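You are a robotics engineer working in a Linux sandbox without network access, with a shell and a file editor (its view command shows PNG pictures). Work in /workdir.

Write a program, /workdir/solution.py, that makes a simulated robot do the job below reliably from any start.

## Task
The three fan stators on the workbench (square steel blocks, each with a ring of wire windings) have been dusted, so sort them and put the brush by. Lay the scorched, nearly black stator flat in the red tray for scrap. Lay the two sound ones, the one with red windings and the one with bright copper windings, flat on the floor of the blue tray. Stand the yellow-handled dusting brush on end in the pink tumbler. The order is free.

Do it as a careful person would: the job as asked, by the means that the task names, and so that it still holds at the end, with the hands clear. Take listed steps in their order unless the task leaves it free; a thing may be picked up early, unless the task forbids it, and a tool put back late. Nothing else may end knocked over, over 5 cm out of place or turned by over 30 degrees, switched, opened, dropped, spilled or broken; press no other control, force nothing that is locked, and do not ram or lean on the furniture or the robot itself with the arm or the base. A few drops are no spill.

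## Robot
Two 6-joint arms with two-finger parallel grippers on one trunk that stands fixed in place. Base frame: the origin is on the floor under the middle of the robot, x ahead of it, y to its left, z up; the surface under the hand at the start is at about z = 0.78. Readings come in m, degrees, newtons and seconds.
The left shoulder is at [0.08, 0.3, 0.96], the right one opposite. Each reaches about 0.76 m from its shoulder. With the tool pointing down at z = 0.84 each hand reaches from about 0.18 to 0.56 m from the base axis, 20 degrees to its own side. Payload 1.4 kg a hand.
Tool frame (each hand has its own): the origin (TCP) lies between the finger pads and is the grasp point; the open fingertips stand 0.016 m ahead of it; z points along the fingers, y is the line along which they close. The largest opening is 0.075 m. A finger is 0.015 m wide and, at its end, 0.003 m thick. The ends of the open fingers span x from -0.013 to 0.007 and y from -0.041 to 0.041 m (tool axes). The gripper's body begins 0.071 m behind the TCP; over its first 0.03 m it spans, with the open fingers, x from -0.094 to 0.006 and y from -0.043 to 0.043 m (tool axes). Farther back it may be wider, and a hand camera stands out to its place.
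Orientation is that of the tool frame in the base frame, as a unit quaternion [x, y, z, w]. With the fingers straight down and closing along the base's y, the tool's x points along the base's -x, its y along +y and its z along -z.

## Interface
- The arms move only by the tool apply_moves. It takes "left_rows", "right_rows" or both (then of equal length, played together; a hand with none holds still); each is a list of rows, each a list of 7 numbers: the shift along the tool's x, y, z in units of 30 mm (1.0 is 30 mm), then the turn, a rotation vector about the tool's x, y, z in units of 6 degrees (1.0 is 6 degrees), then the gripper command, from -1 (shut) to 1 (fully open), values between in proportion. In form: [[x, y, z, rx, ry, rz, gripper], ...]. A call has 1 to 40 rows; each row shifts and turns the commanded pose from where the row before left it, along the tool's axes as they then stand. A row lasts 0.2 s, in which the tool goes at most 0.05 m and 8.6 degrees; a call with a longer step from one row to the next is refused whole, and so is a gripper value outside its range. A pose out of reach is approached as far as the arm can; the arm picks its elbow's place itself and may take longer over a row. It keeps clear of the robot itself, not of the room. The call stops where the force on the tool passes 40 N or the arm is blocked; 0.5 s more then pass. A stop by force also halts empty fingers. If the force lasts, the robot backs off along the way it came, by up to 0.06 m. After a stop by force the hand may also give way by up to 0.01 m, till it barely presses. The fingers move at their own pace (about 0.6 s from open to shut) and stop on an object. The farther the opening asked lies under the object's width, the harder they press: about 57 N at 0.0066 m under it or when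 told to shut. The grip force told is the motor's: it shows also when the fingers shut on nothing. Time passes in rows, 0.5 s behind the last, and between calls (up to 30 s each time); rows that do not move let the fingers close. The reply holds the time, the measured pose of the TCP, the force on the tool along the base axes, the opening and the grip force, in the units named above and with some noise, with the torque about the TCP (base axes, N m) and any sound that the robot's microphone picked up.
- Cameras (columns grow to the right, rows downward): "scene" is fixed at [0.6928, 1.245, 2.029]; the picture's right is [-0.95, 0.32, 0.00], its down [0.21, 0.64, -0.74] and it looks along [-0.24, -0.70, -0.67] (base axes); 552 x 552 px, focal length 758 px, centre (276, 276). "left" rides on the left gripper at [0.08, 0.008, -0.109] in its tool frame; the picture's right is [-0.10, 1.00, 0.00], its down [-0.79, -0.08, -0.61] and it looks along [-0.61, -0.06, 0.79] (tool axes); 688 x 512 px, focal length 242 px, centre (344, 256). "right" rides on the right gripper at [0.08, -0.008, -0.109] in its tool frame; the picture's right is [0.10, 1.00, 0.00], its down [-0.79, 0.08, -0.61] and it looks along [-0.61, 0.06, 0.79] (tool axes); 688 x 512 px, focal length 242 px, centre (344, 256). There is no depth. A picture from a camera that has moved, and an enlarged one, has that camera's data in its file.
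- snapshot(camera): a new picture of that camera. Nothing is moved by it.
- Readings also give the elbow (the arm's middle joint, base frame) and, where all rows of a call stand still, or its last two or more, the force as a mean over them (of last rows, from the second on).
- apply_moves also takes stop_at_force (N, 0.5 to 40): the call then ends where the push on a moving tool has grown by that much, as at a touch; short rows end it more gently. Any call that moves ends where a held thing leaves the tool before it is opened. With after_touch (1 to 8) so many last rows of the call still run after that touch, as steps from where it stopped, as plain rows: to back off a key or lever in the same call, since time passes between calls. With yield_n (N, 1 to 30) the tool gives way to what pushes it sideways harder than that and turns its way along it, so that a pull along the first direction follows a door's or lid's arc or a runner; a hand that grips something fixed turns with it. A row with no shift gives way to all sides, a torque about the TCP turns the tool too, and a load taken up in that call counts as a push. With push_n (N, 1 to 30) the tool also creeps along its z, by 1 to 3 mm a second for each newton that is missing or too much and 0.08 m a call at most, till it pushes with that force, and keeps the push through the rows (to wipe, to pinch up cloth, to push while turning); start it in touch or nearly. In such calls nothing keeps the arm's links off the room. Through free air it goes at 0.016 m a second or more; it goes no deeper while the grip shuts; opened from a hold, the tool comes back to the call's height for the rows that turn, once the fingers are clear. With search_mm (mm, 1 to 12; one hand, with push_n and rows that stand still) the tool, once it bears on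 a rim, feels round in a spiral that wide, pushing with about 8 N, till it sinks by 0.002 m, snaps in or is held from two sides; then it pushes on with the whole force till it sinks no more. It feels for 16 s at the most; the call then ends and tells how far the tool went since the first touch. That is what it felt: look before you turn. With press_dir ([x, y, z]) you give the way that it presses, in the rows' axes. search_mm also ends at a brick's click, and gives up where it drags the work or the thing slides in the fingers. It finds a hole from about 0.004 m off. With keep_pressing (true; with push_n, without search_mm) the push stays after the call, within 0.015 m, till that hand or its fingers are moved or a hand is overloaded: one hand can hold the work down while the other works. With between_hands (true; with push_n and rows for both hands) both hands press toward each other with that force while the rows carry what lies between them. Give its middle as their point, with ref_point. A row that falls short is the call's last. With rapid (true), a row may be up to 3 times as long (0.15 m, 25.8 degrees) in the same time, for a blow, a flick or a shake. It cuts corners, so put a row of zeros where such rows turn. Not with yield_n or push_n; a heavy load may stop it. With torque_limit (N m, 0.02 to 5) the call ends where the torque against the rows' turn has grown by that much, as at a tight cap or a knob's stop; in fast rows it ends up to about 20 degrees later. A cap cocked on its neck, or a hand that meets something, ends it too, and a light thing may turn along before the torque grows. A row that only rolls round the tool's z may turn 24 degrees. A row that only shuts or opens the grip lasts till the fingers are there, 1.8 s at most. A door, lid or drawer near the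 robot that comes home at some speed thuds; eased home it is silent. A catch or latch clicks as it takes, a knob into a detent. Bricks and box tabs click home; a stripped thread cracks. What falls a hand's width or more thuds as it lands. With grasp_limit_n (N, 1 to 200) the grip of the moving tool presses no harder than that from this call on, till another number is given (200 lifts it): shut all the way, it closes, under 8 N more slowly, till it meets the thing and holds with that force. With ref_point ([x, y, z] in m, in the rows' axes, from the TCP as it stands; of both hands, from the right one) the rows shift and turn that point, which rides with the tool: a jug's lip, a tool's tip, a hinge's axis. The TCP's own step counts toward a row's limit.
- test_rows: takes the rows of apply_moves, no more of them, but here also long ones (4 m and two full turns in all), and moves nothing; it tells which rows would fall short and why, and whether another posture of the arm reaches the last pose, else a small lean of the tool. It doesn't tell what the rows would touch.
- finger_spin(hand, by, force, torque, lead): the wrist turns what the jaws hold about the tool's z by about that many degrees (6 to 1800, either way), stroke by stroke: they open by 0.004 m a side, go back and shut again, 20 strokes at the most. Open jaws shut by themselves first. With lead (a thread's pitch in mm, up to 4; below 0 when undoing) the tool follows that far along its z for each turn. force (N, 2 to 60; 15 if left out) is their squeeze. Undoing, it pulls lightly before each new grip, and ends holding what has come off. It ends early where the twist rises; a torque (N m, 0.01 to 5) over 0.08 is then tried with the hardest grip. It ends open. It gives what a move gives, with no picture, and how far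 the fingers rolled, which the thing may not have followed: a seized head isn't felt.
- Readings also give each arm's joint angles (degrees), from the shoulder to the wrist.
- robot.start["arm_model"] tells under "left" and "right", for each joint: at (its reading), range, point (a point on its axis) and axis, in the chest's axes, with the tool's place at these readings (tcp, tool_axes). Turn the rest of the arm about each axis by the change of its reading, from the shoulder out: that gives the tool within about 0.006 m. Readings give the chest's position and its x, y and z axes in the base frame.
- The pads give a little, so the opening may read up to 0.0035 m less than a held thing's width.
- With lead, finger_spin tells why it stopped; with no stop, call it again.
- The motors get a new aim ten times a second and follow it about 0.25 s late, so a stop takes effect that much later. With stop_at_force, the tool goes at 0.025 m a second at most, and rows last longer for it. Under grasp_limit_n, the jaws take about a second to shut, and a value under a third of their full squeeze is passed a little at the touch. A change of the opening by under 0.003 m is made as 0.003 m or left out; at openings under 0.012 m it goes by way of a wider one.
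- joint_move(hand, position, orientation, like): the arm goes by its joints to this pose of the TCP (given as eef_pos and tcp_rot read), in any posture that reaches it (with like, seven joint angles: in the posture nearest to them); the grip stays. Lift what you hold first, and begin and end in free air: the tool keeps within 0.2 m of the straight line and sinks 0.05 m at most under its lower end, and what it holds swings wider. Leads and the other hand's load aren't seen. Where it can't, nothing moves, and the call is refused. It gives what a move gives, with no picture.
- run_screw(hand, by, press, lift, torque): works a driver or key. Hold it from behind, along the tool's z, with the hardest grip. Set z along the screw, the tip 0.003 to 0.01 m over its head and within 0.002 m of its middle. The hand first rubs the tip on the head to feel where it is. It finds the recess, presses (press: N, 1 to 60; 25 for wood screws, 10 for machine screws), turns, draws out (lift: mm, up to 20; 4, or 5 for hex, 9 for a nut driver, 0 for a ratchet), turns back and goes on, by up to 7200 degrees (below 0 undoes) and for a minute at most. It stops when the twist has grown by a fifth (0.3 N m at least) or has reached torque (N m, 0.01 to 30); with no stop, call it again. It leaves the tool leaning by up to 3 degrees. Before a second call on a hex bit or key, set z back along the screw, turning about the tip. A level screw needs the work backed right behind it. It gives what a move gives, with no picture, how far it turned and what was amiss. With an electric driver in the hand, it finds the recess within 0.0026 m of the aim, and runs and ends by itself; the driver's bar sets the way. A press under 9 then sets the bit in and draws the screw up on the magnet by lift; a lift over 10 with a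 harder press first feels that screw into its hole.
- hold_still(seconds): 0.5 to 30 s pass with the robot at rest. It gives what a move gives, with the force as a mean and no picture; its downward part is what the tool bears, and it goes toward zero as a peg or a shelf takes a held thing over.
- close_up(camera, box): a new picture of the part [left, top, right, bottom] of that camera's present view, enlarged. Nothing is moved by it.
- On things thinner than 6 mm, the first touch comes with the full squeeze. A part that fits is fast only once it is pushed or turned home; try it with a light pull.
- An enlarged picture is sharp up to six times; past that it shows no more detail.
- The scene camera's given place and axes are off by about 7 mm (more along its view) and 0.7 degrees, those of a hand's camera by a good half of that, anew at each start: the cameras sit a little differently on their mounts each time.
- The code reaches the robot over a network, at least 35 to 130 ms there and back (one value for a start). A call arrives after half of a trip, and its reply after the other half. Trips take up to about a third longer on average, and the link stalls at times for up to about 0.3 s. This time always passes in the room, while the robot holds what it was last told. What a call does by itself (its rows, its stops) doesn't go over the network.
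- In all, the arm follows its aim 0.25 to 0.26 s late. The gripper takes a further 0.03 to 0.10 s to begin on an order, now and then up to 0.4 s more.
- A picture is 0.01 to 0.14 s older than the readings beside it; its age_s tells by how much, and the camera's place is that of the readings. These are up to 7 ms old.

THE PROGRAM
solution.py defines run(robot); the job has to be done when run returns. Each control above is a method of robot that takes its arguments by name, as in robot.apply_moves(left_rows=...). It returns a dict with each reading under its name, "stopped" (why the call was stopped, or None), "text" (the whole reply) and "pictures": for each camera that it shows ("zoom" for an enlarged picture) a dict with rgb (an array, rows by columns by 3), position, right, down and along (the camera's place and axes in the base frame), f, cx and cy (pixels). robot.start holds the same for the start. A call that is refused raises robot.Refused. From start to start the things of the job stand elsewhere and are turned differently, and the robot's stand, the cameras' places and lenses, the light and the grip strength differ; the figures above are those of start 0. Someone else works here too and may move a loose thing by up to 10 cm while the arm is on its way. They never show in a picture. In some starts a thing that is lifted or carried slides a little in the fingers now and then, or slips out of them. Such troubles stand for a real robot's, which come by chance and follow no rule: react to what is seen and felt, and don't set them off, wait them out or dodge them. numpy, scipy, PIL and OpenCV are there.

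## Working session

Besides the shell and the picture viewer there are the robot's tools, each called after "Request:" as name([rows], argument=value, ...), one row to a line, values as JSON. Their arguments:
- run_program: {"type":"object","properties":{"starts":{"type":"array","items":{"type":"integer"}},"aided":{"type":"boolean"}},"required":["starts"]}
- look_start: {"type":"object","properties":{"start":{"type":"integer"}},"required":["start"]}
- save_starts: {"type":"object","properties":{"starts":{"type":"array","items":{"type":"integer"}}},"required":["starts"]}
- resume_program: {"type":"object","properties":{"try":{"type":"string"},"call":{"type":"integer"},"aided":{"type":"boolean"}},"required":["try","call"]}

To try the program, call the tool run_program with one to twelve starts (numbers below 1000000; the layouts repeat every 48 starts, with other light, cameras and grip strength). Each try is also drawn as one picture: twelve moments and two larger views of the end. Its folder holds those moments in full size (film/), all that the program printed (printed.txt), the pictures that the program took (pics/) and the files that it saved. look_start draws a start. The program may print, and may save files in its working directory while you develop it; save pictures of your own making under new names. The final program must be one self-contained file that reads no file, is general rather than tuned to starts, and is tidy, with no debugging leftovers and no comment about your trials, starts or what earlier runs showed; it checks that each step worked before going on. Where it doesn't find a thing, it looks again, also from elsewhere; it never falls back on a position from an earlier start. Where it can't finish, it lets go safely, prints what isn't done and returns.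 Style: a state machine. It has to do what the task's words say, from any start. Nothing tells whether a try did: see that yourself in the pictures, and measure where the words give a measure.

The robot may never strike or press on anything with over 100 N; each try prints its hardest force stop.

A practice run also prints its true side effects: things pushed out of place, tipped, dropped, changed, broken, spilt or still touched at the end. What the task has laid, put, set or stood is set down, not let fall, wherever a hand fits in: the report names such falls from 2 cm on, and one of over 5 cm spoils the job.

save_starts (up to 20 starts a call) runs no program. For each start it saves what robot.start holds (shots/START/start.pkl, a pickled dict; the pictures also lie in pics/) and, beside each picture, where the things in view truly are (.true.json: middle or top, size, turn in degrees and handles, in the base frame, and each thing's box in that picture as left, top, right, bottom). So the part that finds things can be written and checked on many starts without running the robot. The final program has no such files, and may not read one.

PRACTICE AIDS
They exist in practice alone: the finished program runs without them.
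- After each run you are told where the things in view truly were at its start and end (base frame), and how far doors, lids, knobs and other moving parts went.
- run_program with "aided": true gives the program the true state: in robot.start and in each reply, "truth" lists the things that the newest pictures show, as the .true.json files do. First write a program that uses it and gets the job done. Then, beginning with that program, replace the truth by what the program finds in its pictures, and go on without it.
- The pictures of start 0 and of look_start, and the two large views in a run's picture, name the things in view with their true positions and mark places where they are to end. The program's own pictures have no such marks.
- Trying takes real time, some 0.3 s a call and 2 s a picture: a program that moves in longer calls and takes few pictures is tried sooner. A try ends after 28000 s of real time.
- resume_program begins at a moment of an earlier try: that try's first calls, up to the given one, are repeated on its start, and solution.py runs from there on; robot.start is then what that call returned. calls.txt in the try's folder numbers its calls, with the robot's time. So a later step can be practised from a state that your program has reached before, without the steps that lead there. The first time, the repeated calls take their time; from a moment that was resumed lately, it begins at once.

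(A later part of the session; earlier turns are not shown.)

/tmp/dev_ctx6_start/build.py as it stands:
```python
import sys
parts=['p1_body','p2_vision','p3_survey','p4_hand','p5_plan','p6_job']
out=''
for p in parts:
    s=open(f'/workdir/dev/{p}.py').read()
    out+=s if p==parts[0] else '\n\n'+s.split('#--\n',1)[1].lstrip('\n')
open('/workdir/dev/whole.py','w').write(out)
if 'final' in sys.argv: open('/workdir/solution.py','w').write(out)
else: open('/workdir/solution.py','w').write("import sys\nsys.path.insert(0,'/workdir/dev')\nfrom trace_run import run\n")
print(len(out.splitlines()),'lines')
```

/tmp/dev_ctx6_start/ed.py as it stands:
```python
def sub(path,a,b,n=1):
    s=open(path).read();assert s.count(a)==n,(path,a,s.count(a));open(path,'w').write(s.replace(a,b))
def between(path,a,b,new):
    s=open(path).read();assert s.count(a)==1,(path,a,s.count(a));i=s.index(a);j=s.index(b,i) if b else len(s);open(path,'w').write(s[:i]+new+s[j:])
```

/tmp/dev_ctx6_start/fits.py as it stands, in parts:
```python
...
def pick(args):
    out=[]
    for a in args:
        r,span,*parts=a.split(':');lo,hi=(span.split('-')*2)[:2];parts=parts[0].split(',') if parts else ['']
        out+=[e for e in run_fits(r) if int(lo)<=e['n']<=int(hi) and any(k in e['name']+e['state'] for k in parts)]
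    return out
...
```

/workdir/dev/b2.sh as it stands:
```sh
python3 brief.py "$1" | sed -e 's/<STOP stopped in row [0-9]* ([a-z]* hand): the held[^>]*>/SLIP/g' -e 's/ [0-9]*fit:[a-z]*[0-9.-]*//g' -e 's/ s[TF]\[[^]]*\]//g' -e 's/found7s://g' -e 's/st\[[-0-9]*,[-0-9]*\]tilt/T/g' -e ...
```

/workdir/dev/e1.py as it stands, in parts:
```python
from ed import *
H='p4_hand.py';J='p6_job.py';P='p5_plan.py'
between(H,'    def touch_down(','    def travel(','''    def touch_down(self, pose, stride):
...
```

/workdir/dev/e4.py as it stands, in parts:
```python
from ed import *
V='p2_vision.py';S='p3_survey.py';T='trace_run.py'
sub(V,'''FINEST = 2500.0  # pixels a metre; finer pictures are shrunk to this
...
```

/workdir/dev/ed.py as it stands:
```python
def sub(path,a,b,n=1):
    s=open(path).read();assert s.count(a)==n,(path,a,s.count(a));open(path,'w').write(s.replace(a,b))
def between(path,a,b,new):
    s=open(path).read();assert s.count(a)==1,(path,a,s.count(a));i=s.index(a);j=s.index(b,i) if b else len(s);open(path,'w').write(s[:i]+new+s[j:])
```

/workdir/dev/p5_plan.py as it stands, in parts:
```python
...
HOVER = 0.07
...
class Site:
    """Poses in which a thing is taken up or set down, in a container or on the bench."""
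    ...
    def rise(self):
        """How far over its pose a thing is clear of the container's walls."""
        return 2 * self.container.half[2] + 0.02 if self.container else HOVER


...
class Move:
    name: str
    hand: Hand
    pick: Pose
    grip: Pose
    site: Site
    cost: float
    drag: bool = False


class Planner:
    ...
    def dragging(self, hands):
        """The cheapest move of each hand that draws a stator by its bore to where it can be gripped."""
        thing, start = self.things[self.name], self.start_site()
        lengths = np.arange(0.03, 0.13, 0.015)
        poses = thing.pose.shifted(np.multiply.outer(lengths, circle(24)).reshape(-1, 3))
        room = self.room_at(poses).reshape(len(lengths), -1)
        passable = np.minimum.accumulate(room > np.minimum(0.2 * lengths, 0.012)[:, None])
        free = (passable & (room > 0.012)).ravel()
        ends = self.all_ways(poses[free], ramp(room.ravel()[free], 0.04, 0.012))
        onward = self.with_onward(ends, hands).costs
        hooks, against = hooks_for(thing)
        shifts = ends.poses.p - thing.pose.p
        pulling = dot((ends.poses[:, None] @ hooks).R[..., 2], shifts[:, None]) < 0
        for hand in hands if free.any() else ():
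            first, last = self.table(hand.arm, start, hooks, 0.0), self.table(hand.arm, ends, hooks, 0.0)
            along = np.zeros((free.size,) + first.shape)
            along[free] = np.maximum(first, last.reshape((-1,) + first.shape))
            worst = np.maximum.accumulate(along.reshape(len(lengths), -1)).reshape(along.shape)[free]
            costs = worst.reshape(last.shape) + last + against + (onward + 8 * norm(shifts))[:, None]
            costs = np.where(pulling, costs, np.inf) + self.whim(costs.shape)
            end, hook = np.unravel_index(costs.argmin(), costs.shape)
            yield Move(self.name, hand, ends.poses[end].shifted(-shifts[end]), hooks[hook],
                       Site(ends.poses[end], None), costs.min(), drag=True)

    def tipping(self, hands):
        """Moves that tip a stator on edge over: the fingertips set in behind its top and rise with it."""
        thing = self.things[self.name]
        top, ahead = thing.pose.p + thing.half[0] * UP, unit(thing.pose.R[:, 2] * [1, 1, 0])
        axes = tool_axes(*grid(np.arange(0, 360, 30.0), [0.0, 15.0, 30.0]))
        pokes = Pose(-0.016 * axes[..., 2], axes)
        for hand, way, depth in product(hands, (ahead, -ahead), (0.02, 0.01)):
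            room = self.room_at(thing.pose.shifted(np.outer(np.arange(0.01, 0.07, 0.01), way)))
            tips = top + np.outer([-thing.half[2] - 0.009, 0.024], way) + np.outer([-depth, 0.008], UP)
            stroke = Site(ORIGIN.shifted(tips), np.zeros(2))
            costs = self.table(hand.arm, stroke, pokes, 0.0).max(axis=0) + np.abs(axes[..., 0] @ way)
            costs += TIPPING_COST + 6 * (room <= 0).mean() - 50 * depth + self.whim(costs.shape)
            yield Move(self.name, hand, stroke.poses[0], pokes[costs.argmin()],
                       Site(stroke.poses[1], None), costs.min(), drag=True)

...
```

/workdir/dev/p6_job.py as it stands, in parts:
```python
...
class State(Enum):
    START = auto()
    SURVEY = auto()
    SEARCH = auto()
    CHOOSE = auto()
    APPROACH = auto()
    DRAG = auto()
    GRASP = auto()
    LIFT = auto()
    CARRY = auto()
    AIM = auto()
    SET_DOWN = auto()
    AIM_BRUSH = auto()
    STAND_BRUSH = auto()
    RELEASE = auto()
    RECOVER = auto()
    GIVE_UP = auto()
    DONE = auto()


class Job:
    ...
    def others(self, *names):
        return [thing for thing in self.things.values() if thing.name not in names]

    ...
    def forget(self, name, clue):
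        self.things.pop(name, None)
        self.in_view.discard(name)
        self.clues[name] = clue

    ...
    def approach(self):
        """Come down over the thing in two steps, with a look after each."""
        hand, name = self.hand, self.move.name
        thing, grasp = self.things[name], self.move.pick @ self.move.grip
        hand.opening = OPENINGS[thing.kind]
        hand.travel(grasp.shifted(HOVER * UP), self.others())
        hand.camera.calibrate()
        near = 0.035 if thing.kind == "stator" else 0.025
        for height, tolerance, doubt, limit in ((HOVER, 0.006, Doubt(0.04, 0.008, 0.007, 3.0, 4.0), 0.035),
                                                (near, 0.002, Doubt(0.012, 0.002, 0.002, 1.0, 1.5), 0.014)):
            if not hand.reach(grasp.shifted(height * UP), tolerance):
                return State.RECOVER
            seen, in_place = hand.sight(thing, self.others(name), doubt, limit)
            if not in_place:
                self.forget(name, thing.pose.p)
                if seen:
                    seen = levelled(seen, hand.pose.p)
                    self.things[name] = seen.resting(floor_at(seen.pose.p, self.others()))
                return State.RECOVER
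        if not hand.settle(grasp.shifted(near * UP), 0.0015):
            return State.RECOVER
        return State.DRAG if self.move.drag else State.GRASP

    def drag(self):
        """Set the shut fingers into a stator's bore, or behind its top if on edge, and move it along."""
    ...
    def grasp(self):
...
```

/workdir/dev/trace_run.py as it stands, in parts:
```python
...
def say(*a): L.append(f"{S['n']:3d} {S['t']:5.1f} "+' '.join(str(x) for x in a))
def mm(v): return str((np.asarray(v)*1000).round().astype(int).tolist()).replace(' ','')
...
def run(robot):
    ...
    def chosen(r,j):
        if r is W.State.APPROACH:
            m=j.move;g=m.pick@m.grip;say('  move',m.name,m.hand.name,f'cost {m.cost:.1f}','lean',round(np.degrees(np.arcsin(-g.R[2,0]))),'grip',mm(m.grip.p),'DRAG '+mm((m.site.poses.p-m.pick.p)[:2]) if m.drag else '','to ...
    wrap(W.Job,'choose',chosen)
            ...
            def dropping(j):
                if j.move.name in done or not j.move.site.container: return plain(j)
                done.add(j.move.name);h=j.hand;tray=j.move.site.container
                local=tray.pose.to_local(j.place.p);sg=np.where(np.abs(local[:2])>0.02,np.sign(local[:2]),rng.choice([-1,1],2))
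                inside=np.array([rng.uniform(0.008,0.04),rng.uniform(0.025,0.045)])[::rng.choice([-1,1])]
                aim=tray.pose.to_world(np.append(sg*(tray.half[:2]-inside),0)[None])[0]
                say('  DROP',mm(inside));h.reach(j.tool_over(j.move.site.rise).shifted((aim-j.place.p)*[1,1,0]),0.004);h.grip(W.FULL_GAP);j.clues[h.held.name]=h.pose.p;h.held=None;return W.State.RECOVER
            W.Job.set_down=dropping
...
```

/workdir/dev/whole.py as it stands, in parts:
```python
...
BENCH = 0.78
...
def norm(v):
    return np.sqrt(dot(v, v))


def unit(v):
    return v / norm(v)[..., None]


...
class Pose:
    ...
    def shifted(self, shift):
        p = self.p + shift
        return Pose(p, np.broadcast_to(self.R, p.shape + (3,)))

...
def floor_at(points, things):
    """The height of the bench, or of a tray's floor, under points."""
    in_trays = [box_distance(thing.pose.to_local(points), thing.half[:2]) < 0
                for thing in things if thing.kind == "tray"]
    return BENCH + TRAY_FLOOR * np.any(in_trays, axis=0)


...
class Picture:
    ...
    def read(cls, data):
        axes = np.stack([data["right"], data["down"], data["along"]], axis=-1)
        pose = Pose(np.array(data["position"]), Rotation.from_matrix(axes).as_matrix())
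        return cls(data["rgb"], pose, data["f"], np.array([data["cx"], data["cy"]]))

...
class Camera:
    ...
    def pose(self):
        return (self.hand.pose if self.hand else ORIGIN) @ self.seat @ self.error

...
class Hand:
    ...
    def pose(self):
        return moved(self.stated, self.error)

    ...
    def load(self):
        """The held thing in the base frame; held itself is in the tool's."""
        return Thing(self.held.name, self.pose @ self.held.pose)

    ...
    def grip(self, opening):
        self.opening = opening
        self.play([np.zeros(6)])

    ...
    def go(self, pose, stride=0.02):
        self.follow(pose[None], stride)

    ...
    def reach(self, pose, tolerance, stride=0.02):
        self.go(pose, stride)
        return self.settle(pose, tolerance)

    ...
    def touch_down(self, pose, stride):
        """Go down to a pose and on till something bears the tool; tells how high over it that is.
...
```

```bash
cd /workdir/dev; sh b2.sh '041*'; ls /workdir/runs/041_start288; cat /workdir/runs/041_start288/printed.txt | tail -5
```

```text
== 041_start288

13 scorched l 0.5 0  to red | g619 38REC 54scoT90
54 red r 0.8 0  to blue | g598 79REC 94scoT90
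94 copper r 0.5 25  to blue | g626 116REC 132scoT90
132 copper r 3.8 20 [-7,0,30] DRAG [15,26] | g t-16/-28 165scoT90
165 copper r 3.7 20 [-7,0,30] DRAG [15,26] | g t-16/-23 196scoT90
196 copper r 1.8 0  to blue | g619 t2/-6 REL[-5,-5,1] 242scoT90
242 red r 6.2 20 [-7,0,25] DRAG [-8,-29] | g t-16/-24 273scoT90
273 scorched l 6.2 0 [0,0,16] DRAG [-47,-29] | g
296 scorched l 1.9 0  to red | g619 t-3/-6 REL[1,0,1]
331 red r 6.2 20 [-7,0,25] DRAG [-15,-26] | g t-10/-21
356 red r 2.0 5  to blue | g598 t4/-6 REL[7,-2,1]
== 041_start289

13 scorched l 0.5 0  to red | g619 40REC 52scoT90
52 red r 1.0 20  to blue | g598 77REC 92scoT90,redT33
92 red r 5.0 -8 [-9,0,25] DRAG [52,-30] | g t-12/-20 121scoT90
121 red r 1.1 0  to blue | g603 t1/-6 REL[3,-1,1] 165scoT90
165 copper r 1.9 40  to blue | g621 186REC 198scoT90
198 copper r 5.1 20 [-7,0,30] DRAG [21,21] | g t-17/-34 228scoT90
228 copper r 4.8 20 [-7,0,30] DRAG [21,21] | g t-20/-33 259scoT90
259 copper r 4.8 20 [-7,0,30] DRAG [26,15] | g t-21/-34 285scoT78
285 copper r 4.7 20 [-7,0,30] DRAG [26,15] | g t-20/-36 311scoT90
311 copper r 4.7 20 [-7,0,30] DRAG [26,15] | g t-20/-34 337scoT90
337 copper r 5.2 20 [-7,0,30] DRAG [26,15] | g t-18/-33 366scoT90
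366 copper r 5.5 20 [-7,0,30] DRAG [26,15] | g t-17/-33 397scoT90
397 scorched l 6.4 0 [0,0,16] DRAG [-22,50] | g
419 scorched l 4.9 20 [-5,-5,28] DRAG [43,-12] | g t-23/-34
443 scorched l 4.9 20 [-5,-5,28] DRAG [43,-12] | g t-21/-35
469 scorched l 4.9 20 [-5,-5,28] DRAG [43,-12] | g t-21/-36
496 scorched l 1.7 0  to red | g619 t0/-6 REL[0,7,2]
== 041_start290
 14found6s: 33found6l:redst[66,-85],copst[-43,27]
34 scorched l 0.5 0  to red | g619 54REC 74scoT90
74 red r 1.8 40  to blue | g599 101REC 116scoT90,redT71
116 red r 3.6 56 [16,0,4]  to blue | g606 t7/-12 REL[0,1,6] 160scoT90
160 copper r 1.6 35  to blue | g621 173load[0,-1,0][2,11,1]gap0.0621 176load[0,-1,0][2,11,1]gap0.0621 181load[0,-1,0][2,11,1]gap0.0621 188REC 206scoT90,copT90
206 scorched l 5.2 15 [-4,-2,15] DRAG [-30,46] | g 231copT90
231 scorched l 4.7 20 [-7,0,28] DRAG [-12,-43] | g t-18/-30 259copT90
259 scorched l 2.2 25  to red | g62 t1/-6 REL[-2,2,1] 296copT90
296 copper r 5.7 60 [16,0,4]  | g621 t0/-6 REL[4,2,2]
331 copper r 0.2 0  to blue | g619 345load[-3,1,7][1,-5,0]gap0.0619 351load[-3,1,7][1,-5,0]gap0.0619 t1/-6 REL[12,5,2]
== 041_start291

13 scorched l 0.5 0  to red | g62 35REC 48scoT90
48 red r 1.7 35  to blue | 52sightF:red 52REC 66scoT90
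66 copper r 1.8 35  to blue | g626 85load[1,-3,0][0,9,0]gap0.0626 90load[1,-3,0][0,9,0]gap0.0626 97REC 115copT90,scoT90
115 copper r 5.6 60 [16,0,4]  to blue | g62 t1/-6 REL[4,0,2] 168scoT90
168 red r 1.9 15  to blue | g598 190REC 204scoT90
204 red r 4.9 20 [-2,-7,25] DRAG [-29,8] | g t-20/-31 249scoT90
249 red r 5.4 20 [-7,0,25] DRAG [-30,0] | g t-19/-34 277scoT90
277 red r 4.1 -5 [16,0,4]  to blue | g601 t3/-6 REL[-4,-1,1] 318scoT90
318 scorched l 9.2 15 [-4,0,15] DRAG [-9,-54] | g 347scoT90
347 scorched l 6.2 15 [-4,0,15] DRAG [10,54] | g 376scoT90
376 scorched l 6.8 15 [-4,-2,15] DRAG [-3,55] | g 419scoT90
419 scorched l 5.8 15 [-4,0,15] DRAG [-15,53] | g
442 scorched l 4.3 20 [-7,0,28] DRAG [-21,-21] | g t-17/-30
465 scorched l 3.6 30 [-16,0,4]  to red | g62 476SLIP 476REC
486 scorched l 2.9 25  to red | g62 t0/-6 REL[-2,-1,1]
== 041_start292

13 scorched l 0.5 5  to red | g618 38REC 50scoT90
50 red r 1.3 30  to blue | g604 71REC 83scoT90
83 copper r 1.0 40  to blue | g621 112REC 124scoT90
124 copper r 3.4 20 [-5,-5,30] DRAG [-26,-15] | g t-18/-26 151scoT90
151 copper r 1.3 0  to blue | g619 t4/-6 REL[3,9,3] 195scoT90
195 red r 5.9 20 [-2,-7,25] DRAG [43,12] | g t-19/-29 224scoT90
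224 red r 1.5 0  to blue | g6 t-4/-6 REL[2,6,1] 266scoT90
266 scorched l 6.5 0 [0,0,16] DRAG [55,-7] | g
291 scorched l 3.6 30 [-16,0,4]  to red | g62 t1/-6 REL[-2,0,1]
== 041_start293

13 scorched l 0.5 0  to red | 17sightF:scorched 17REC
27 red r 1.1 20  to blue | g6 51REC
61 copper r 1.3 45  to blue | g626 89REC
99 scorched l 1.3 5  to red | g619 120REC
130 red r 2.8 5 [-16,0,4]  to blue | g598 141SLIP 141REC
151 red r 2.1 0  to blue | g6 t4/-6 REL[-3,-5,3]
188 scorched l 4.6 25 [-4,-8,28] DRAG [0,30] | g t-17/-36
216 scorched l 3.9 20 [-5,-5,28] DRAG [0,30] | g t-18/-27
239 scorched l 3.8 20 [-5,-5,28] DRAG [0,30] | g t-17/-30
265 scorched l 4.1 20 [-5,-5,28] DRAG [0,30] | g t-19/-28
288 scorched l 5.1 20 [-5,-5,28] DRAG [-15,26] | g t-21/-34
312 copper r 5.2 20 [-6,-4,30] DRAG [15,-26] | g t-18/-27
336 scorched l 5.2 20 [-5,-5,28] DRAG [-15,26] | g t-17/-30
362 copper r 5.6 20 [-7,-2,30] DRAG [8,-29] | g t-19/-30
385 copper r 1.5 5  to blue | g619 t0/-6 REL[0,-2,2]
calls.txt
film
film.png
fits.pkl
forces.pkl
pics
printed.txt
solution.py
trace.txt
Not done: the brush is not in the tumbler
calls 402 t 407.2 real 330 tries {'brush': 99, 'scorched stator': 3, 'red stator': 4, 'copper stator': 4}
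```

```bash
cd /workdir/dev; cat > t61.py <<'E'
import pickle,sys,numpy as np
F=pickle.load(open(f'/workdir/runs/{sys.argv[1]}/fits.pkl','rb'))
names=sys.argv[2:]
last={}
for f in F:
    if f['name'] in names and f['truth'] is not None:
        t=f['truth'];c=tuple((np.array(t['centre'])*1000).round().astype(int))
        if last.get(f['name'])!=c:
            last[f['name']]=c;print(f['n'],f['state'],f['name'],[int(x) for x in c],{k:v for k,v in t.items() if k in('turn','turn_deg','yaw','tilt')})
E
python3 t61.py 041_start289 'copper stator' 'blue tray' | head -40; python3 - <<'E'
import pickle
F=pickle.load(open('/workdir/runs/041_start289/fits.pkl','rb'))
print([f['truth'] for f in F if f['truth']][0])
E
```

```text
9 survey blue tray [348, -242, 794] {'yaw': 100.0, 'tilt': 0}
10 survey copper stator [572, 17, 804] {'yaw': 103.0, 'tilt': 0}
83 survey blue tray [346, -241, 794] {'yaw': 100.0, 'tilt': 0}
176 carry copper stator [569, 19, 848] {'yaw': 103.0, 'tilt': 1}
179 aim copper stator [348, -278, 859] {'yaw': 9.0, 'tilt': 3}
192 survey blue tray [345, -241, 794] {'yaw': 100.0, 'tilt': 0}
193 survey copper stator [324, -308, 806] {'yaw': 11.0, 'tilt': 0}
223 survey copper stator [326, -305, 806] {'yaw': 12.0, 'tilt': 0}
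254 survey copper stator [328, -301, 806] {'yaw': 11.0, 'tilt': 0}
280 survey copper stator [330, -300, 806] {'yaw': 12.0, 'tilt': 0}
306 survey copper stator [331, -298, 806] {'yaw': 12.0, 'tilt': 0}
332 survey copper stator [332, -297, 806] {'yaw': 13.0, 'tilt': 0}
361 survey copper stator [334, -295, 806] {'yaw': 13.0, 'tilt': 0}
391 survey copper stator [335, -294, 806] {'yaw': 14.0, 'tilt': 0}
{'name': 'pink tumbler', 'centre': [0.553, 0.134, 0.829], 'size': [0.066, 0.064, 0.098], 'yaw': 103.0, 'tilt': 0, 'foot_top_z': [0.78, 0.878]}
```

```bash
cd /workdir/dev; awk '$1>=198 && $1<=262' /workdir/runs/041_start289/trace.txt | cut -c1-170; sed -n 199,232p /workdir/runs/041_start289/calls.txt | cut -c1-200
```

```text
198 199.6   found scene tumtu[-4,-4] redtr[-2,-4] blutr[-2,0] redst[-2,0] copst[-2,1] scost[-2,-4]tilt90 brubr[-1,-1]
198 199.6 SEARCH
198 199.6 CHOOSE
198 199.6   move copper stator right cost 5.1 lean 20 grip [-7,0,30] DRAG [21,21] to None
198 199.6 APPROACH
201 208.0   fit copper stator 0.72 d [9,-7,3]
201 208.0   sight copper stator True err [-4,1,-2][3,3,0]
204 210.1   fit copper stator 0.64 d [0,0,0]
204 210.1   sight copper stator True err [-3,2,-3][3,4,0]
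207 212.5 DRAG
208 213.7   gap 0.0
215 220.1   touch -17 trim -34
217 224.8 SURVEY
228 227.9   found scene tumtu[-3,-4] redtr[-2,-3] blutr[-2,0] redst[-2,0] copst[-2,0] scost[-2,-5]tilt90 brubr[-1,-1]
228 227.9 SEARCH
228 227.9 CHOOSE
228 227.9   move copper stator right cost 4.8 lean 20 grip [-7,0,30] DRAG [21,21] to None
228 227.9 APPROACH
231 236.1   fit copper stator 0.71 d [9,-6,3]
231 236.1   sight copper stator True err [-5,1,-3][3,2,1]
234 238.2   fit copper stator 0.63 d [0,0,0]
234 238.2   sight copper stator True err [-4,2,-3][3,3,0]
239 242.1   settle True [1,0,1][0,0,0] trim [-2,0,-3][0,1,0]
239 242.1 DRAG
240 243.4   gap 0.0
246 249.1   touch -20 trim -33
248 253.8 SURVEY
259 256.9   found scene tumtu[-3,-4] redtr[-2,-4] blutr[-2,0] redst[-2,0] copst[-2,0] scost[-2,-4]tilt90 brubr[-1,-1]
259 256.9 SEARCH
259 256.9 CHOOSE
259 256.9   move copper stator right cost 4.8 lean 20 grip [-7,0,30] DRAG [26,15] to None
259 256.9 APPROACH
262 264.9   fit copper stator 0.72 d [9,-7,3]
262 264.9   sight copper stator True err [-3,1,-2][3,3,0]
199 207.3 s apply_moves
200 208.0 s apply_moves
201 208.1 s close_up
202 209.4 s apply_moves
203 210.1 s apply_moves
204 210.2 s close_up
205 211.0 s apply_moves
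206 211.8 s apply_moves
207 212.5 s apply_moves
208 213.7 s apply_moves
209 215.6 s apply_moves
210 216.4 s apply_moves
211 217.1 s apply_moves
212 217.9 s apply_moves
213 218.6 s apply_moves
214 219.4 s apply_moves
215 220.1 s apply_moves
216 221.9 s apply_moves
217 224.8 s apply_moves
218 227.9 s apply_moves
219 228.0 s snapshot
220 228.2 s close_up
221 228.4 s close_up
222 228.7 s close_up
223 229.1 s close_up
224 229.4 s close_up
225 229.7 s close_up
226 230.1 s close_up
227 230.4 s close_up
228 231.2 s close_up
229 235.3 s apply_moves
230 236.1 s apply_moves
231 236.1 s close_up
232 237.4 s apply_moves
```

```bash
cd /workdir/dev; python3 - <<'E'
import pickle,numpy as np
for run,rs in(('041_start289',[(207,217),(239,248)]),('041_start293',[(196,210),(222,232)])):
    F=pickle.load(open(f'/workdir/runs/{run}/forces.pkl','rb'))
    for n,s,f,q in F:
        if any(a<=n<=b for a,b in rs) and s=='drag': print(n,s,np.round(f),np.round(q))
E
python3 t61.py 041_start293 'scorched stator' 'red tray' | tail -18; grep -n "def marks\|bore\|BORE\|0.0155\|ring" p2_vision.py | head -20
```

```text
208 drag [ 0. -1. -2.] [  5.  -1.   0. 130.  46. 114.  84.]
209 drag [ 0. -0.  1.] [  5.   3.   0. 134.  37. 114.  84.]
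210 drag [0. 1. 1.] [  5.   4.   0. 134.  36. 114.  84.]
211 drag [-1. -0.  2.] [  5.   4.   0. 135.  34. 114.  84.]
212 drag [-1.  0.  4.] [  5.   5.   0. 136.  33. 114.  84.]
213 drag [-2. -0.  4.] [  5.   6.   0. 136.  31. 114.  84.]
214 drag [-2. -1.  9.] [  5.   6.   0. 136.  31. 115.  84.]
215 drag [-2.  0. 15.] [  5.   6.   0. 136.  30. 115.  84.]
216 drag [-7. -6. 15.] [  8.  11.   0. 131.  37. 118.  86.]
217 drag [-0.  1. -3.] [  8.   3.   0. 122.  54. 118.  86.]
240 drag [-2. -1.  1.] [  6.   0.   0. 129.  46. 113.  83.]
241 drag [-1. -0.  1.] [  6.   4.   0. 133.  38. 113.  83.]
242 drag [-1.  0.  2.] [  6.   5.   0. 134.  36. 113.  83.]
243 drag [-0. -0.  2.] [  6.   6.   0. 134.  35. 113.  83.]
244 drag [-1. -1.  4.] [  6.   6.   0. 135.  34. 114.  83.]
245 drag [-1. -0.  8.] [  6.   8.   0. 136.  32. 114.  83.]
246 drag [-1.  0. 10.] [  6.   8.   0. 136.  32. 114.  83.]
247 drag [-4. -5. 12.] [  9.  12.   0. 130.  38. 118.  86.]
248 drag [ 1.  0. -3.] [  8.   4.   0. 122.  55. 118.  86.]
198 drag [-1. -0. -0.] [ -0.  18.   0. 110.  42.  65. -68.]
199 drag [0. 0. 2.] [ -0.  21.   0. 113.  35.  65. -68.]
200 drag [-1. -1.  3.] [ -0.  22.   0. 114.  34.  65. -68.]
201 drag [ 1. -1.  3.] [ -0.  22.   0. 114.  33.  65. -68.]
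202 drag [-3. -1.  4.] [ -0.  23.   0. 115.  32.  64. -68.]
203 drag [-1. -1.  6.] [ -0.  23.   0. 115.  31.  64. -68.]
204 drag [-2.  0.  9.] [ -0.  24.   0. 115.  31.  64. -68.]
205 drag [-1.  1. 13.] [ -0.  24.   0. 115.  30.  64. -68.]
206 drag [-4. -4. 10.] [ -4.  24.   0. 115.  31.  60. -73.]
207 drag [ 1.  0. -4.] [ -4.  18.   0. 108.  46.  60. -73.]
223 drag [-1.  0.  1.] [  1.  22.   0. 103.  52.  69. -86.]
224 drag [-1. -1.  1.] [  1.  25.   0. 107.  45.  69. -86.]
225 drag [0. 0. 1.] [  1.  26.   0. 108.  44.  69. -86.]
226 drag [-0.  0.  2.] [  1.  26.   0. 108.  43.  69. -86.]
227 drag [-0.  1.  2.] [  1.  27.   0. 109.  42.  69. -86.]
228 drag [-0.  1.  4.] [  1.  27.   0. 109.  41.  69. -86.]
229 drag [-2. -3.  3.] [ -3.  28.   0. 108.  42.  67. -90.]
230 drag [-0.  1. -2.] [ -3.  22.   0. 101.  56.  66. -90.]
8 survey red tray [416, 296, 805] {'yaw': -134.0, 'tilt': 0}
12 survey scorched stator [420, 135, 802] {'yaw': -135.0, 'tilt': 0}
17 approach scorched stator [468, 150, 802] {'yaw': -134.0, 'tilt': 0}
110 carry scorched stator [471, 149, 848] {'yaw': -134.0, 'tilt': 0}
113 aim scorched stator [414, 296, 876] {'yaw': -136.0, 'tilt': 1}
129 survey scorched stator [416, 260, 805] {'yaw': -133.0, 'tilt': 0}
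211 survey red tray [420, 305, 805] {'yaw': -133.0, 'tilt': 0}
215 survey scorched stator [422, 273, 805] {'yaw': -132.0, 'tilt': 0}
234 survey red tray [421, 319, 805] {'yaw': -133.0, 'tilt': 0}
238 survey scorched stator [423, 288, 805] {'yaw': -132.0, 'tilt': 0}
260 survey red tray [423, 332, 805] {'yaw': -132.0, 'tilt': 0}
264 survey scorched stator [427, 303, 805] {'yaw': -129.0, 'tilt': 0}
287 survey scorched stator [428, 316, 805] {'yaw': -130.0, 'tilt': 0}
307 survey red tray [420, 341, 805] {'yaw': -131.0, 'tilt': 0}
311 survey scorched stator [423, 325, 805] {'yaw': -130.0, 'tilt': 0}
357 survey red tray [418, 352, 805] {'yaw': -131.0, 'tilt': 0}
361 survey scorched stator [421, 338, 805] {'yaw': -129.0, 'tilt': 0}
22:    (0.0054, 0.0396, 0.0155), (0.0001, 0.0480, -0.0057), (0.0078, 0.0572, -0.0480)])
89:    disc = cv2.getStructuringElement(cv2.MORPH_ELLIPSE, (2 * max(1, int(1.5 * mm)) + 1,) * 2)
92:    ring = np.round(3.2 * mm * circle(8)[:, :2]).astype(int)
93:    around = np.min([np.roll(smooth, step, axis=(0, 1)) for step in ring], axis=0)
279:def marks_in(view, thing):
```

```bash
cd /workdir/dev; for s in 288 289 290 291 292 293; do echo == $s; python3 - $s <<'E'
import pickle,sys,numpy as np
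s=sys.argv[1]
F=pickle.load(open(f'/workdir/runs/041_start{s}/fits.pkl','rb'))
L=open(f'/workdir/runs/041_start{s}/trace.txt').read().split('\n')
name=None
for l in L:
    w=l.split()
    if len(w)>3 and w[2]=='move': name=w[3]+' stator'
    if len(w)>2 and w[2]=='DROP':
        n=int(w[0]);tr=[f for f in F if f['name']==name and f['truth'] and f['n']>n+3 and f['state']=='survey']
        a,b=tr[0]['truth'],[f for f in F if f['name']==name and f['truth']][-1]['truth']
        print(name,'fell at',a['centre'],'tilt',a['tilt'],'end',b['centre'],'dist',round(1e3*np.linalg.norm(np.subtract(a['centre'],b['centre'])[:2])))
E
done; ls /workdir/runs/041_start288/; ls /workdir/runs/041_start288/film
```

```text
== 288
scorched stator fell at [0.401, 0.353, 0.814] tilt 90 end [0.377, 0.323, 0.805] dist 38
red stator fell at [0.393, -0.242, 0.802] tilt 0 end [0.394, -0.273, 0.802] dist 31
copper stator fell at [0.281, -0.307, 0.806] tilt 0 end [0.301, -0.28, 0.806] dist 34
== 289
scorched stator fell at [0.376, 0.221, 0.814] tilt 90 end [0.43, 0.261, 0.805] dist 67
red stator fell at [0.295, -0.183, 0.813] tilt 32 end [0.34, -0.201, 0.802] dist 48
copper stator fell at [0.324, -0.308, 0.806] tilt 0 end [0.335, -0.294, 0.806] dist 18
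== 290
scorched stator fell at [0.423, 0.263, 0.814] tilt 90 end [0.386, 0.264, 0.805] dist 37
red stator fell at [0.411, -0.395, 0.813] tilt 90 end [0.331, -0.345, 0.802] dist 94
copper stator fell at [0.412, -0.313, 0.814] tilt 90 end [0.443, -0.347, 0.806] dist 46
== 291
scorched stator fell at [0.513, 0.322, 0.814] tilt 90 end [0.48, 0.349, 0.805] dist 43
copper stator fell at [0.424, -0.284, 0.814] tilt 90 end [0.432, -0.282, 0.806] dist 8
red stator fell at [0.455, -0.205, 0.802] tilt 180 end [0.42, -0.204, 0.802] dist 35
== 292
scorched stator fell at [0.39, 0.302, 0.814] tilt 90 end [0.426, 0.27, 0.805] dist 48
red stator fell at [0.374, -0.473, 0.802] tilt 0 end [0.414, -0.449, 0.802] dist 47
copper stator fell at [0.443, -0.368, 0.806] tilt 0 end [0.426, -0.381, 0.806] dist 21
== 293
red stator fell at [0.49, -0.306, 0.802] tilt 0 end [0.473, -0.33, 0.802] dist 29
copper stator fell at [0.375, -0.295, 0.806] tilt 0 end [0.397, -0.329, 0.806] dist 40
scorched stator fell at [0.416, 0.26, 0.805] tilt 0 end [0.421, 0.338, 0.805] dist 78
calls.txt
film
film.png
fits.pkl
forces.pkl
pics
printed.txt
solution.py
trace.txt
00_0s.png
01_19s.png
02_53s.png
03_78s.png
04_107s.png
05_130s.png
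06_181s.png
07_217s.png
08_280s.png
09_332s.png
10_407s.png
11_410s.png
```

```bash
cd /workdir/dev; python3 - <<'E'
from ed import *
between('p6_job.py','    def drag(self):','    def grasp(self):','''    def drag(self):
        """Set the shut fingers into a stator's bore, or behind its top if on edge, and move it along."""
        hand, move = self.hand, self.move
        thing, start, end = self.things[move.name], move.pick @ move.grip, move.site.poses @ move.grip
        hand.grip(0.0)
        self.forget(move.name, thing.pose.p + end.p - start.p)
        if thing.on_edge:
            if hand.reach(start, 0.002, 0.008):
                hand.go(end, 0.008)
        else:
            depth = -hand.touch_down(start, 0.008)
            if depth > -0.01:
                hand.trim[2] = 0.0  # no more pressing, or a tray would come along
                ease = (0.006 - depth) * UP
                hand.go(start.shifted(ease))
                hand.reach(end.shifted(ease), 0.005, 0.008)
        hand.rise(HOVER, 0.012)
        return State.SURVEY

''')
E
grep -n "def between" -A8 ed.py; sed -n '/def drag(self)/,/def grasp/p' p6_job.py | tail -8
```

```text
3:def between(path,a,b,new):
4-    s=open(path).read();assert s.count(a)==1,(path,a,s.count(a));i=s.index(a);j=s.index(b,i) if b else len(s);open(path,'w').write(s[:i]+new+s[j:])
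                hand.trim[2] = 0.0  # no more pressing, or a tray would come along
                ease = (0.006 - depth) * UP
                hand.go(start.shifted(ease))
                hand.reach(end.shifted(ease), 0.005, 0.008)
        hand.rise(HOVER, 0.012)
        return State.SURVEY

    def grasp(self):
```

```bash
cd /workdir/dev; for p in '02*' '03*'; do python3 brief.py "$p" 2>/dev/null | grep DRAG | grep ' t-\?[0-9]' | sed -e 's/ to None//' | cut -c1-90; done | tail -40
```

```text
132 red r 3.9 45 [-12,-7,21] DRAG [-72,-19] | g t-6/-20
```

```bash
cd /workdir/runs; grep -l "DRAG" */trace.txt | wc -l; for f in $(grep -l "DRAG" */trace.txt | grep -v "^04[01]\|^039"); do grep -A14 "move.*DRAG" $f | grep "move.*DRAG\|touch" | tr '\n' ' ' | sed -e 's/  */ /g' | cut -c1-220; echo " $f"; done | tail -30
```

```text
36
190 212.2 move copper stator left cost 4.7 lean 50 grip [-14,-4,25] DRAG [-30,-52] to None 203 234.7 touch -8 trim -31 
 025_start185/trace.txt
194 206.0 move copper stator right cost 4.8 lean 50 grip [-14,-4,25] DRAG [-19,-72] to None 211 230.7 touch -2 trim -21 
 025_start188/trace.txt
137 155.7 move copper stator right cost 3.9 lean 35 grip [-10,-6,28] DRAG [-42,-42] to None 155 180.8 touch -17 trim -47 
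 025_start189/trace.txt
145 163.0 move copper stator left cost 4.6 lean 50 grip [-14,-4,25] DRAG [-85,-85] to None 155 184.5 touch -2 trim -21 
 025_start190/trace.txt
183 160.3 move scorched stator left cost 3.0 lean 50 grip [-10,-10,23] DRAG [-39,22] to None 196 193.6 touch -2 trim -14 
 025_start202/trace.txt
153 181.8 move copper stator left cost 5.3 lean 50 grip [-14,-4,25] DRAG [-32,-32] to None 168 206.4 touch -5 trim -24 226 272.8 move red stator right cost 8.9 lean 55 grip [-13,-8,19] DRAG [-116,31] to None 250 301.4 mo
 027_start181/trace.txt
152 175.1 move copper stator left cost 4.7 lean 50 grip [-14,0,25] DRAG [-26,-15] to None 169 200.6 touch -3 trim -20 233 265.8 move red stator right cost 7.9 lean 55 grip [-4,-15,19] DRAG [-39,-22] to None 248 288.9 tou
 028_start229/trace.txt
199 242.3 move red stator right cost 4.2 lean 50 grip [-14,0,20] DRAG [-52,-30] to None 217 267.5 touch -8 trim -22 
 028_start254/trace.txt
162 168.1 move red stator right cost 4.5 lean 45 grip [-12,-7,21] DRAG [-75,0] to None 175 188.5 touch -11 trim -38 
 028_start255/trace.txt
178 206.4 move copper stator right cost 5.5 lean 55 grip [-15,0,24] DRAG [-72,-19] to None 190 227.5 touch 0 trim -16 
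 034_start263/trace.txt
150 153.7 move copper stator right cost 3.7 lean 45 grip [-9,-9,26] DRAG [-78,-45] to None 168 179.0 touch -6 trim -20 
 035_start267/trace.txt
151 172.0 move copper stator left cost 4.6 lean 45 grip [-3,-13,26] DRAG [-21,-21] to None 163 193.7 touch -10 trim -27 178 205.6 move copper stator left cost 4.6 lean 45 grip [-3,-13,26] DRAG [-26,-15] to None 193 229.8
 037_start277/trace.txt
187 209.3 move copper stator left cost 3.8 lean 50 grip [-14,-4,25] DRAG [-74,-74] to None 200 232.7 touch -9 trim -30 
 037_start281/trace.txt
143 151.0 move copper stator right cost 6.6 lean 50 grip [-14,-4,25] DRAG [19,-72] to None 156 173.1 touch -4 trim -23 
 038_start284/trace.txt
164 171.3 move copper stator right cost 3.1 lean 40 grip [-12,-3,27] DRAG [-32,-32] to None 180 197.0 touch -11 trim -30 
 038_start285/trace.txt
```

```bash
cd /workdir/dev; python3 - <<'E'
from ed import *
between('p6_job.py','    def drag(self):','    def grasp(self):','''    def drag(self):
        """Set the shut fingers into a stator's bore and draw it along."""
        hand, move = self.hand, self.move
        start, shift = move.pick @ move.grip, move.site.poses.p - move.pick.p
        hand.grip(0.0)
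        if hand.touch_down(start, 0.008) < 0.01:
            self.forget(move.name, move.site.poses.p)
            if floor_at(move.pick.p, self.others()) > BENCH:  # pressed on, the tray would come along
                hand.trim[2] = -0.012
                hand.go(start)
            hand.go(start.shifted(shift + 0.01 * unit(shift)), 0.008)  # the fingers lag and have play
        hand.rise(HOVER, 0.012)
        return State.SURVEY

    def tip(self):
        """Set the shut fingers behind the top of a stator on edge and push it over."""
        hand, move = self.hand, self.move
        hand.grip(0.0)
        if hand.reach(move.pick @ move.grip, 0.002, 0.008):
            self.forget(move.name, self.things[move.name].pose.p + move.site.poses.p - move.pick.p)
            hand.go(move.site.poses @ move.grip, 0.008)
        hand.rise(HOVER, 0.012)
        return State.SURVEY

''')
sub('p6_job.py','    DRAG = auto()\n','    DRAG = auto()\n    TIP = auto()\n')
sub('p6_job.py','return State.DRAG if self.move.drag else State.GRASP','return State[self.move.action]')
sub('p5_plan.py','    drag: bool = False\n','    action: str = "GRASP"  # or DRAG or TIP\n')
sub('p5_plan.py','Site(ends.poses[end], None), costs.min(), drag=True)','Site(ends.poses[end], None), costs.min(), "DRAG")')
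sub('p5_plan.py','Site(stroke.poses[1], None), costs.min(), drag=True)','Site(stroke.poses[1], None), costs.min(), "TIP")')
sub('trace_run.py',"'DRAG '+mm((m.site.poses.p-m.pick.p)[:2]) if m.drag else ''","m.action+' '+mm((m.site.poses.p-m.pick.p)[:2]) if m.action!='GRASP' else ''")
sub('trace_run.py',"                say('  DROP',mm(inside));","                if 'mid' in mode: aim=j.place.p\n                say('  DROP',mm(inside));")
E
grep -n "\.drag\b" t26.py t60.py; python3 build.py; cat mode.txt
```

```text
t26.py:19:        if m.drag: P=m.site.poses
t26.py:24:        if m.cost>2.5 or not m.site.container: o.append(f"{m.name[:3]}{m.hand.name}{m.cost:.1f}/{np.degrees(np.arcsin(-g.R[2,0])):.0f}"+('D'+mm((P.p-m.pick.p)[:2]) if m.drag else '' if m.site.container else 'S')+('down' if m.name=='brush' and m.grip.p[0]<0 else ''))
t60.py:28:        m=J.move;k=('drag' if m.drag else 'direct' if m.site.container else 'bench',min(int(m.cost)//3*3,9))
1942 lines
stators drop
```

Request:
run_program(starts=[289,293,288,294], aided=true)

```text
start 289: the program ran to its end; ended at 531 s after 491 calls; force stops 0; side effects: stator b red was dropped, not set down; red fan stator was let fall 5 cm into its place; picture: runs/042_start289/film.png
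truly, at the start (base frame, m): scorched fan stator middle [0.337, 0.067, 0.802], turned -135.0 degrees; red tray top [0.388, 0.266, 0.783], turned -66.0 degrees; red fan stator middle [0.541, -0.166, 0.799], turned -50.0 degrees; blue tray top [0.348, -0.242, 0.783], turned 100.0 degrees; copper fan stator middle [0.572, 0.017, 0.804], turned 103.0 degrees; yellow dusting brush middle [0.328, -0.06, 0.785], turned 0.0 degrees; pink tumbler middle [0.553, 0.134, 0.829], turned 103.0 degrees; red tray middle [0.388, 0.266, 0.805], turned -66.0 degrees; blue tray middle [0.348, -0.242, 0.794], turned 100.0 degrees; stator bolt middle [0.517, 0.35, 0.783], turned -130.0 degrees; fan rotor middle [0.567, 0.251, 0.796], turned -70.0 degrees; fan regulator board middle [0.58, -0.375, 0.788], turned -86.0 degrees; stator bolt middle [0.585, 0.383, 0.783], turned -60.0 degrees; stator bolt middle [0.563, 0.447, 0.783], turned 20.0 degrees; stator bolt middle [0.599, 0.475, 0.783], turned -15.0 degrees; fan capacitor middle [0.55, 0.54, 0.787], turned -30.0 degrees
truly, at the end (base frame, m): scorched fan stator middle [0.388, 0.254, 0.805], turned -154.0 degrees; red tray top [0.387, 0.258, 0.783], turned -64.0 degrees; red fan stator middle [0.343, -0.208, 0.802], turned 11.0 degrees; blue tray top [0.348, -0.244, 0.783], turned 101.0 degrees; copper fan stator middle [0.356, -0.287, 0.806], turned 11.0 degrees; yellow dusting brush middle [0.328, -0.06, 0.785], turned 0.0 degrees; pink tumbler middle [0.553, 0.134, 0.829], turned 103.0 degrees; blue tray middle [0.348, -0.244, 0.794], turned 101.0 degrees; red tray middle [0.387, 0.258, 0.805], turned -64.0 degrees
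truly, parts that move: bench scale tare button slides from 0 (shut) to 2 (open) mm: -0 at the start, -0 to -0 on the way, -0 at the end; test key slides from 0 (shut) to 2 (open) mm: -0 at the start, -0 to -0 on the way, -0 at the end; tester power key slides from 0 (shut) to 2 (open) mm: -0 at the start, -0 to -0 on the way, -0 at the end
Stopped in LIFT: Stopped('stopped in row 2 (right hand): the held thing left the tool; the commanded pose is now the measured one')
Not done: the brush is not in the tumbler
calls 491 t 528.0 real 400 tries {'brush': 99, 'scorched stator': 7, 'red stator': 4, 'copper stator': 4}

start 293: the program ran to its end; ended at 299 s after 291 calls; force stops 0; side effects: stator b red was dropped, not set down; red fan stator was let fall 5 cm into its place; picture: runs/042_start293/film.png
truly, at the start (base frame, m): scorched fan stator middle [0.42, 0.135, 0.802], turned -135.0 degrees; red tray top [0.416, 0.296, 0.783], turned -134.0 degrees; red fan stator middle [0.528, -0.094, 0.799], turned -56.0 degrees; blue tray top [0.425, -0.325, 0.783], turned -178.0 degrees; copper fan stator middle [0.627, -0.07, 0.804], turned 34.0 degrees; yellow dusting brush middle [0.402, -0.043, 0.785], turned 43.0 degrees; pink tumbler middle [0.632, 0.109, 0.829], turned -18.0 degrees; red tray middle [0.416, 0.296, 0.805], turned -134.0 degrees; blue tray middle [0.425, -0.325, 0.794], turned -178.0 degrees; stator bolt middle [0.567, 0.35, 0.783], turned -130.0 degrees; fan rotor middle [0.617, 0.251, 0.796], turned -70.0 degrees; fan regulator board middle [0.63, -0.375, 0.788], turned -86.0 degrees; stator bolt middle [0.635, 0.383, 0.783], turned -60.0 degrees; fan capacitor middle [0.6, 0.54, 0.787], turned -30.0 degrees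; hank of copper wire middle [0.765, -0.145, 0.786], turned -80.0 degrees; hank of burnt wire middle [0.795, -0.225, 0.786], turned -80.0 degrees
truly, at the end (base frame, m): scorched fan stator middle [0.421, 0.296, 0.805], turned -132.0 degrees; red tray top [0.419, 0.296, 0.783], turned -133.0 degrees; red fan stator middle [0.484, -0.32, 0.802], turned -85.0 degrees; blue tray top [0.427, -0.323, 0.783], turned -177.0 degrees; copper fan stator middle [0.402, -0.334, 0.806], turned 4.0 degrees; yellow dusting brush middle [0.402, -0.043, 0.785], turned 43.0 degrees; pink tumbler middle [0.632, 0.109, 0.829], turned -18.0 degrees; blue tray middle [0.427, -0.323, 0.794], turned -177.0 degrees; red tray middle [0.419, 0.296, 0.805], turned -133.0 degrees
truly, parts that move: test key slides from 0 (shut) to 2 (open) mm: -0 at the start, -0 to -0 on the way, -0 at the end; tester power key slides from 0 (shut) to 2 (open) mm: -0 at the start, -0 to -0 on the way, -0 at the end; bench scale tare button slides from 0 (shut) to 2 (open) mm: -0 at the start, -0 to -0 on the way, -0 at the end
Not done: the brush is not in the tumbler
calls 291 t 296.3 real 217 tries {'brush': 99, 'scorched stator': 2, 'red stator': 3, 'copper stator': 3}

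start 288: the program ran to its end; ended at 333 s after 305 calls; force stops 0; side effects: none; picture: runs/042_start288/film.png
truly, at the start (base frame, m): scorched fan stator middle [0.282, 0.1, 0.802], turned 95.0 degrees; red tray top [0.392, 0.32, 0.783], turned -19.0 degrees; red fan stator middle [0.474, -0.136, 0.799], turned 117.0 degrees; blue tray top [0.333, -0.278, 0.783], turned -178.0 degrees; copper fan stator middle [0.516, -0.028, 0.804], turned -141.0 degrees; yellow dusting brush middle [0.388, -0.1, 0.785], turned -86.0 degrees; pink tumbler middle [0.496, 0.123, 0.829], turned -73.0 degrees; red tray middle [0.392, 0.32, 0.805], turned -19.0 degrees; blue tray middle [0.333, -0.278, 0.794], turned -178.0 degrees; stator bolt middle [0.517, 0.35, 0.783], turned -130.0 degrees; fan rotor middle [0.567, 0.251, 0.796], turned -70.0 degrees; fan regulator board middle [0.58, -0.375, 0.788], turned -86.0 degrees; fan capacitor middle [0.55, 0.54, 0.787], turned -30.0 degrees; hank of copper wire middle [0.715, -0.145, 0.786], turned -80.0 degrees; hank of burnt wire middle [0.745, -0.225, 0.786], turned -80.0 degrees; lead of the bench iron middle [0.725, -0.449, 0.786]
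truly, at the end (base frame, m): scorched fan stator middle [0.38, 0.313, 0.805], turned 28.0 degrees; red tray top [0.381, 0.315, 0.783], turned -17.0 degrees; red fan stator middle [0.374, -0.276, 0.802], turned -88.0 degrees; blue tray top [0.334, -0.278, 0.783], turned -178.0 degrees; copper fan stator middle [0.293, -0.281, 0.806], turned -176.0 degrees; yellow dusting brush middle [0.388, -0.1, 0.785], turned -86.0 degrees; pink tumbler middle [0.496, 0.123, 0.829], turned -73.0 degrees; red tray middle [0.381, 0.315, 0.805], turned -17.0 degrees; blue tray middle [0.334, -0.278, 0.794], turned -178.0 degrees
truly, parts that move: bench scale tare button slides from 0 (shut) to 2 (open) mm: -0 at the start, -0 to -0 on the way, -0 at the end; test key slides from 0 (shut) to 2 (open) mm: -0 at the start, -0 to -0 on the way, -0 at the end; tester power key slides from 0 (shut) to 2 (open) mm: -0 at the start, -0 to -0 on the way, -0 at the end
Not done: the brush is not in the tumbler
calls 305 t 329.7 real 233 tries {'brush': 99, 'scorched stator': 3, 'red stator': 3, 'copper stator': 3}

start 294: the program ran to its end; ended at 412 s after 368 calls; force stops 0; side effects: stator b scorched was dropped, not set down; scorched fan stator was let fall 6 cm into its place; copper fan stator was let fall 5 cm into its place; picture: runs/042_start294/film.png
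truly, at the start (base frame, m): scorched fan stator middle [0.347, 0.056, 0.802], turned 91.0 degrees; red tray top [0.489, 0.176, 0.783], turned -4.0 degrees; red fan stator middle [0.578, -0.245, 0.799], turned -44.0 degrees; blue tray top [0.395, -0.262, 0.783], turned 59.0 degrees; copper fan stator middle [0.592, -0.075, 0.804], turned 35.0 degrees; yellow dusting brush middle [0.378, -0.11, 0.785], turned 0.0 degrees; pink tumbler middle [0.452, 0.026, 0.829], turned 125.0 degrees; blue tray middle [0.395, -0.262, 0.794], turned 59.0 degrees; red tray middle [0.489, 0.176, 0.805], turned -4.0 degrees; stator bolt middle [0.567, 0.3, 0.783], turned -130.0 degrees; fan rotor middle [0.617, 0.201, 0.796], turned -70.0 degrees; stator bolt middle [0.635, 0.333, 0.783], turned -60.0 degrees; fan regulator board middle [0.63, -0.425, 0.788], turned -86.0 degrees; hank of copper wire middle [0.765, -0.195, 0.786], turned -80.0 degrees; hank of burnt wire middle [0.795, -0.275, 0.786], turned -80.0 degrees; lead of the bench iron middle [0.775, -0.499, 0.786]
truly, at the end (base frame, m): scorched fan stator middle [0.505, 0.16, 0.805], turned 86.0 degrees; red tray top [0.507, 0.159, 0.783], turned -3.0 degrees; red fan stator middle [0.409, -0.223, 0.802], turned 63.0 degrees; blue tray top [0.392, -0.257, 0.783], turned 61.0 degrees; copper fan stator middle [0.371, -0.29, 0.806], turned 62.0 degrees; yellow dusting brush middle [0.378, -0.11, 0.785], turned 0.0 degrees; pink tumbler middle [0.452, 0.026, 0.829], turned 125.0 degrees; blue tray middle [0.392, -0.257, 0.794], turned 61.0 degrees
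truly, parts that move: bench scale tare button slides from 0 (shut) to 2 (open) mm: -0 at the start, -0 to -0 on the way, -0 at the end; test key slides from 0 (shut) to 2 (open) mm: -0 at the start, -0 to -0 on the way, -0 at the end; tester power key slides from 0 (shut) to 2 (open) mm: -0 at the start, -0 to -0 on the way, -0 at the end
Stopped in CARRY: Stopped('stopped in row 6 (left hand): the held thing left the tool; the commanded pose is now the measured one')
Not done: the brush is not in the tumbler
calls 368 t 409.1 real 296 tries {'brush': 99, 'scorched stator': 6, 'red stator': 3, 'copper stator': 3}
```

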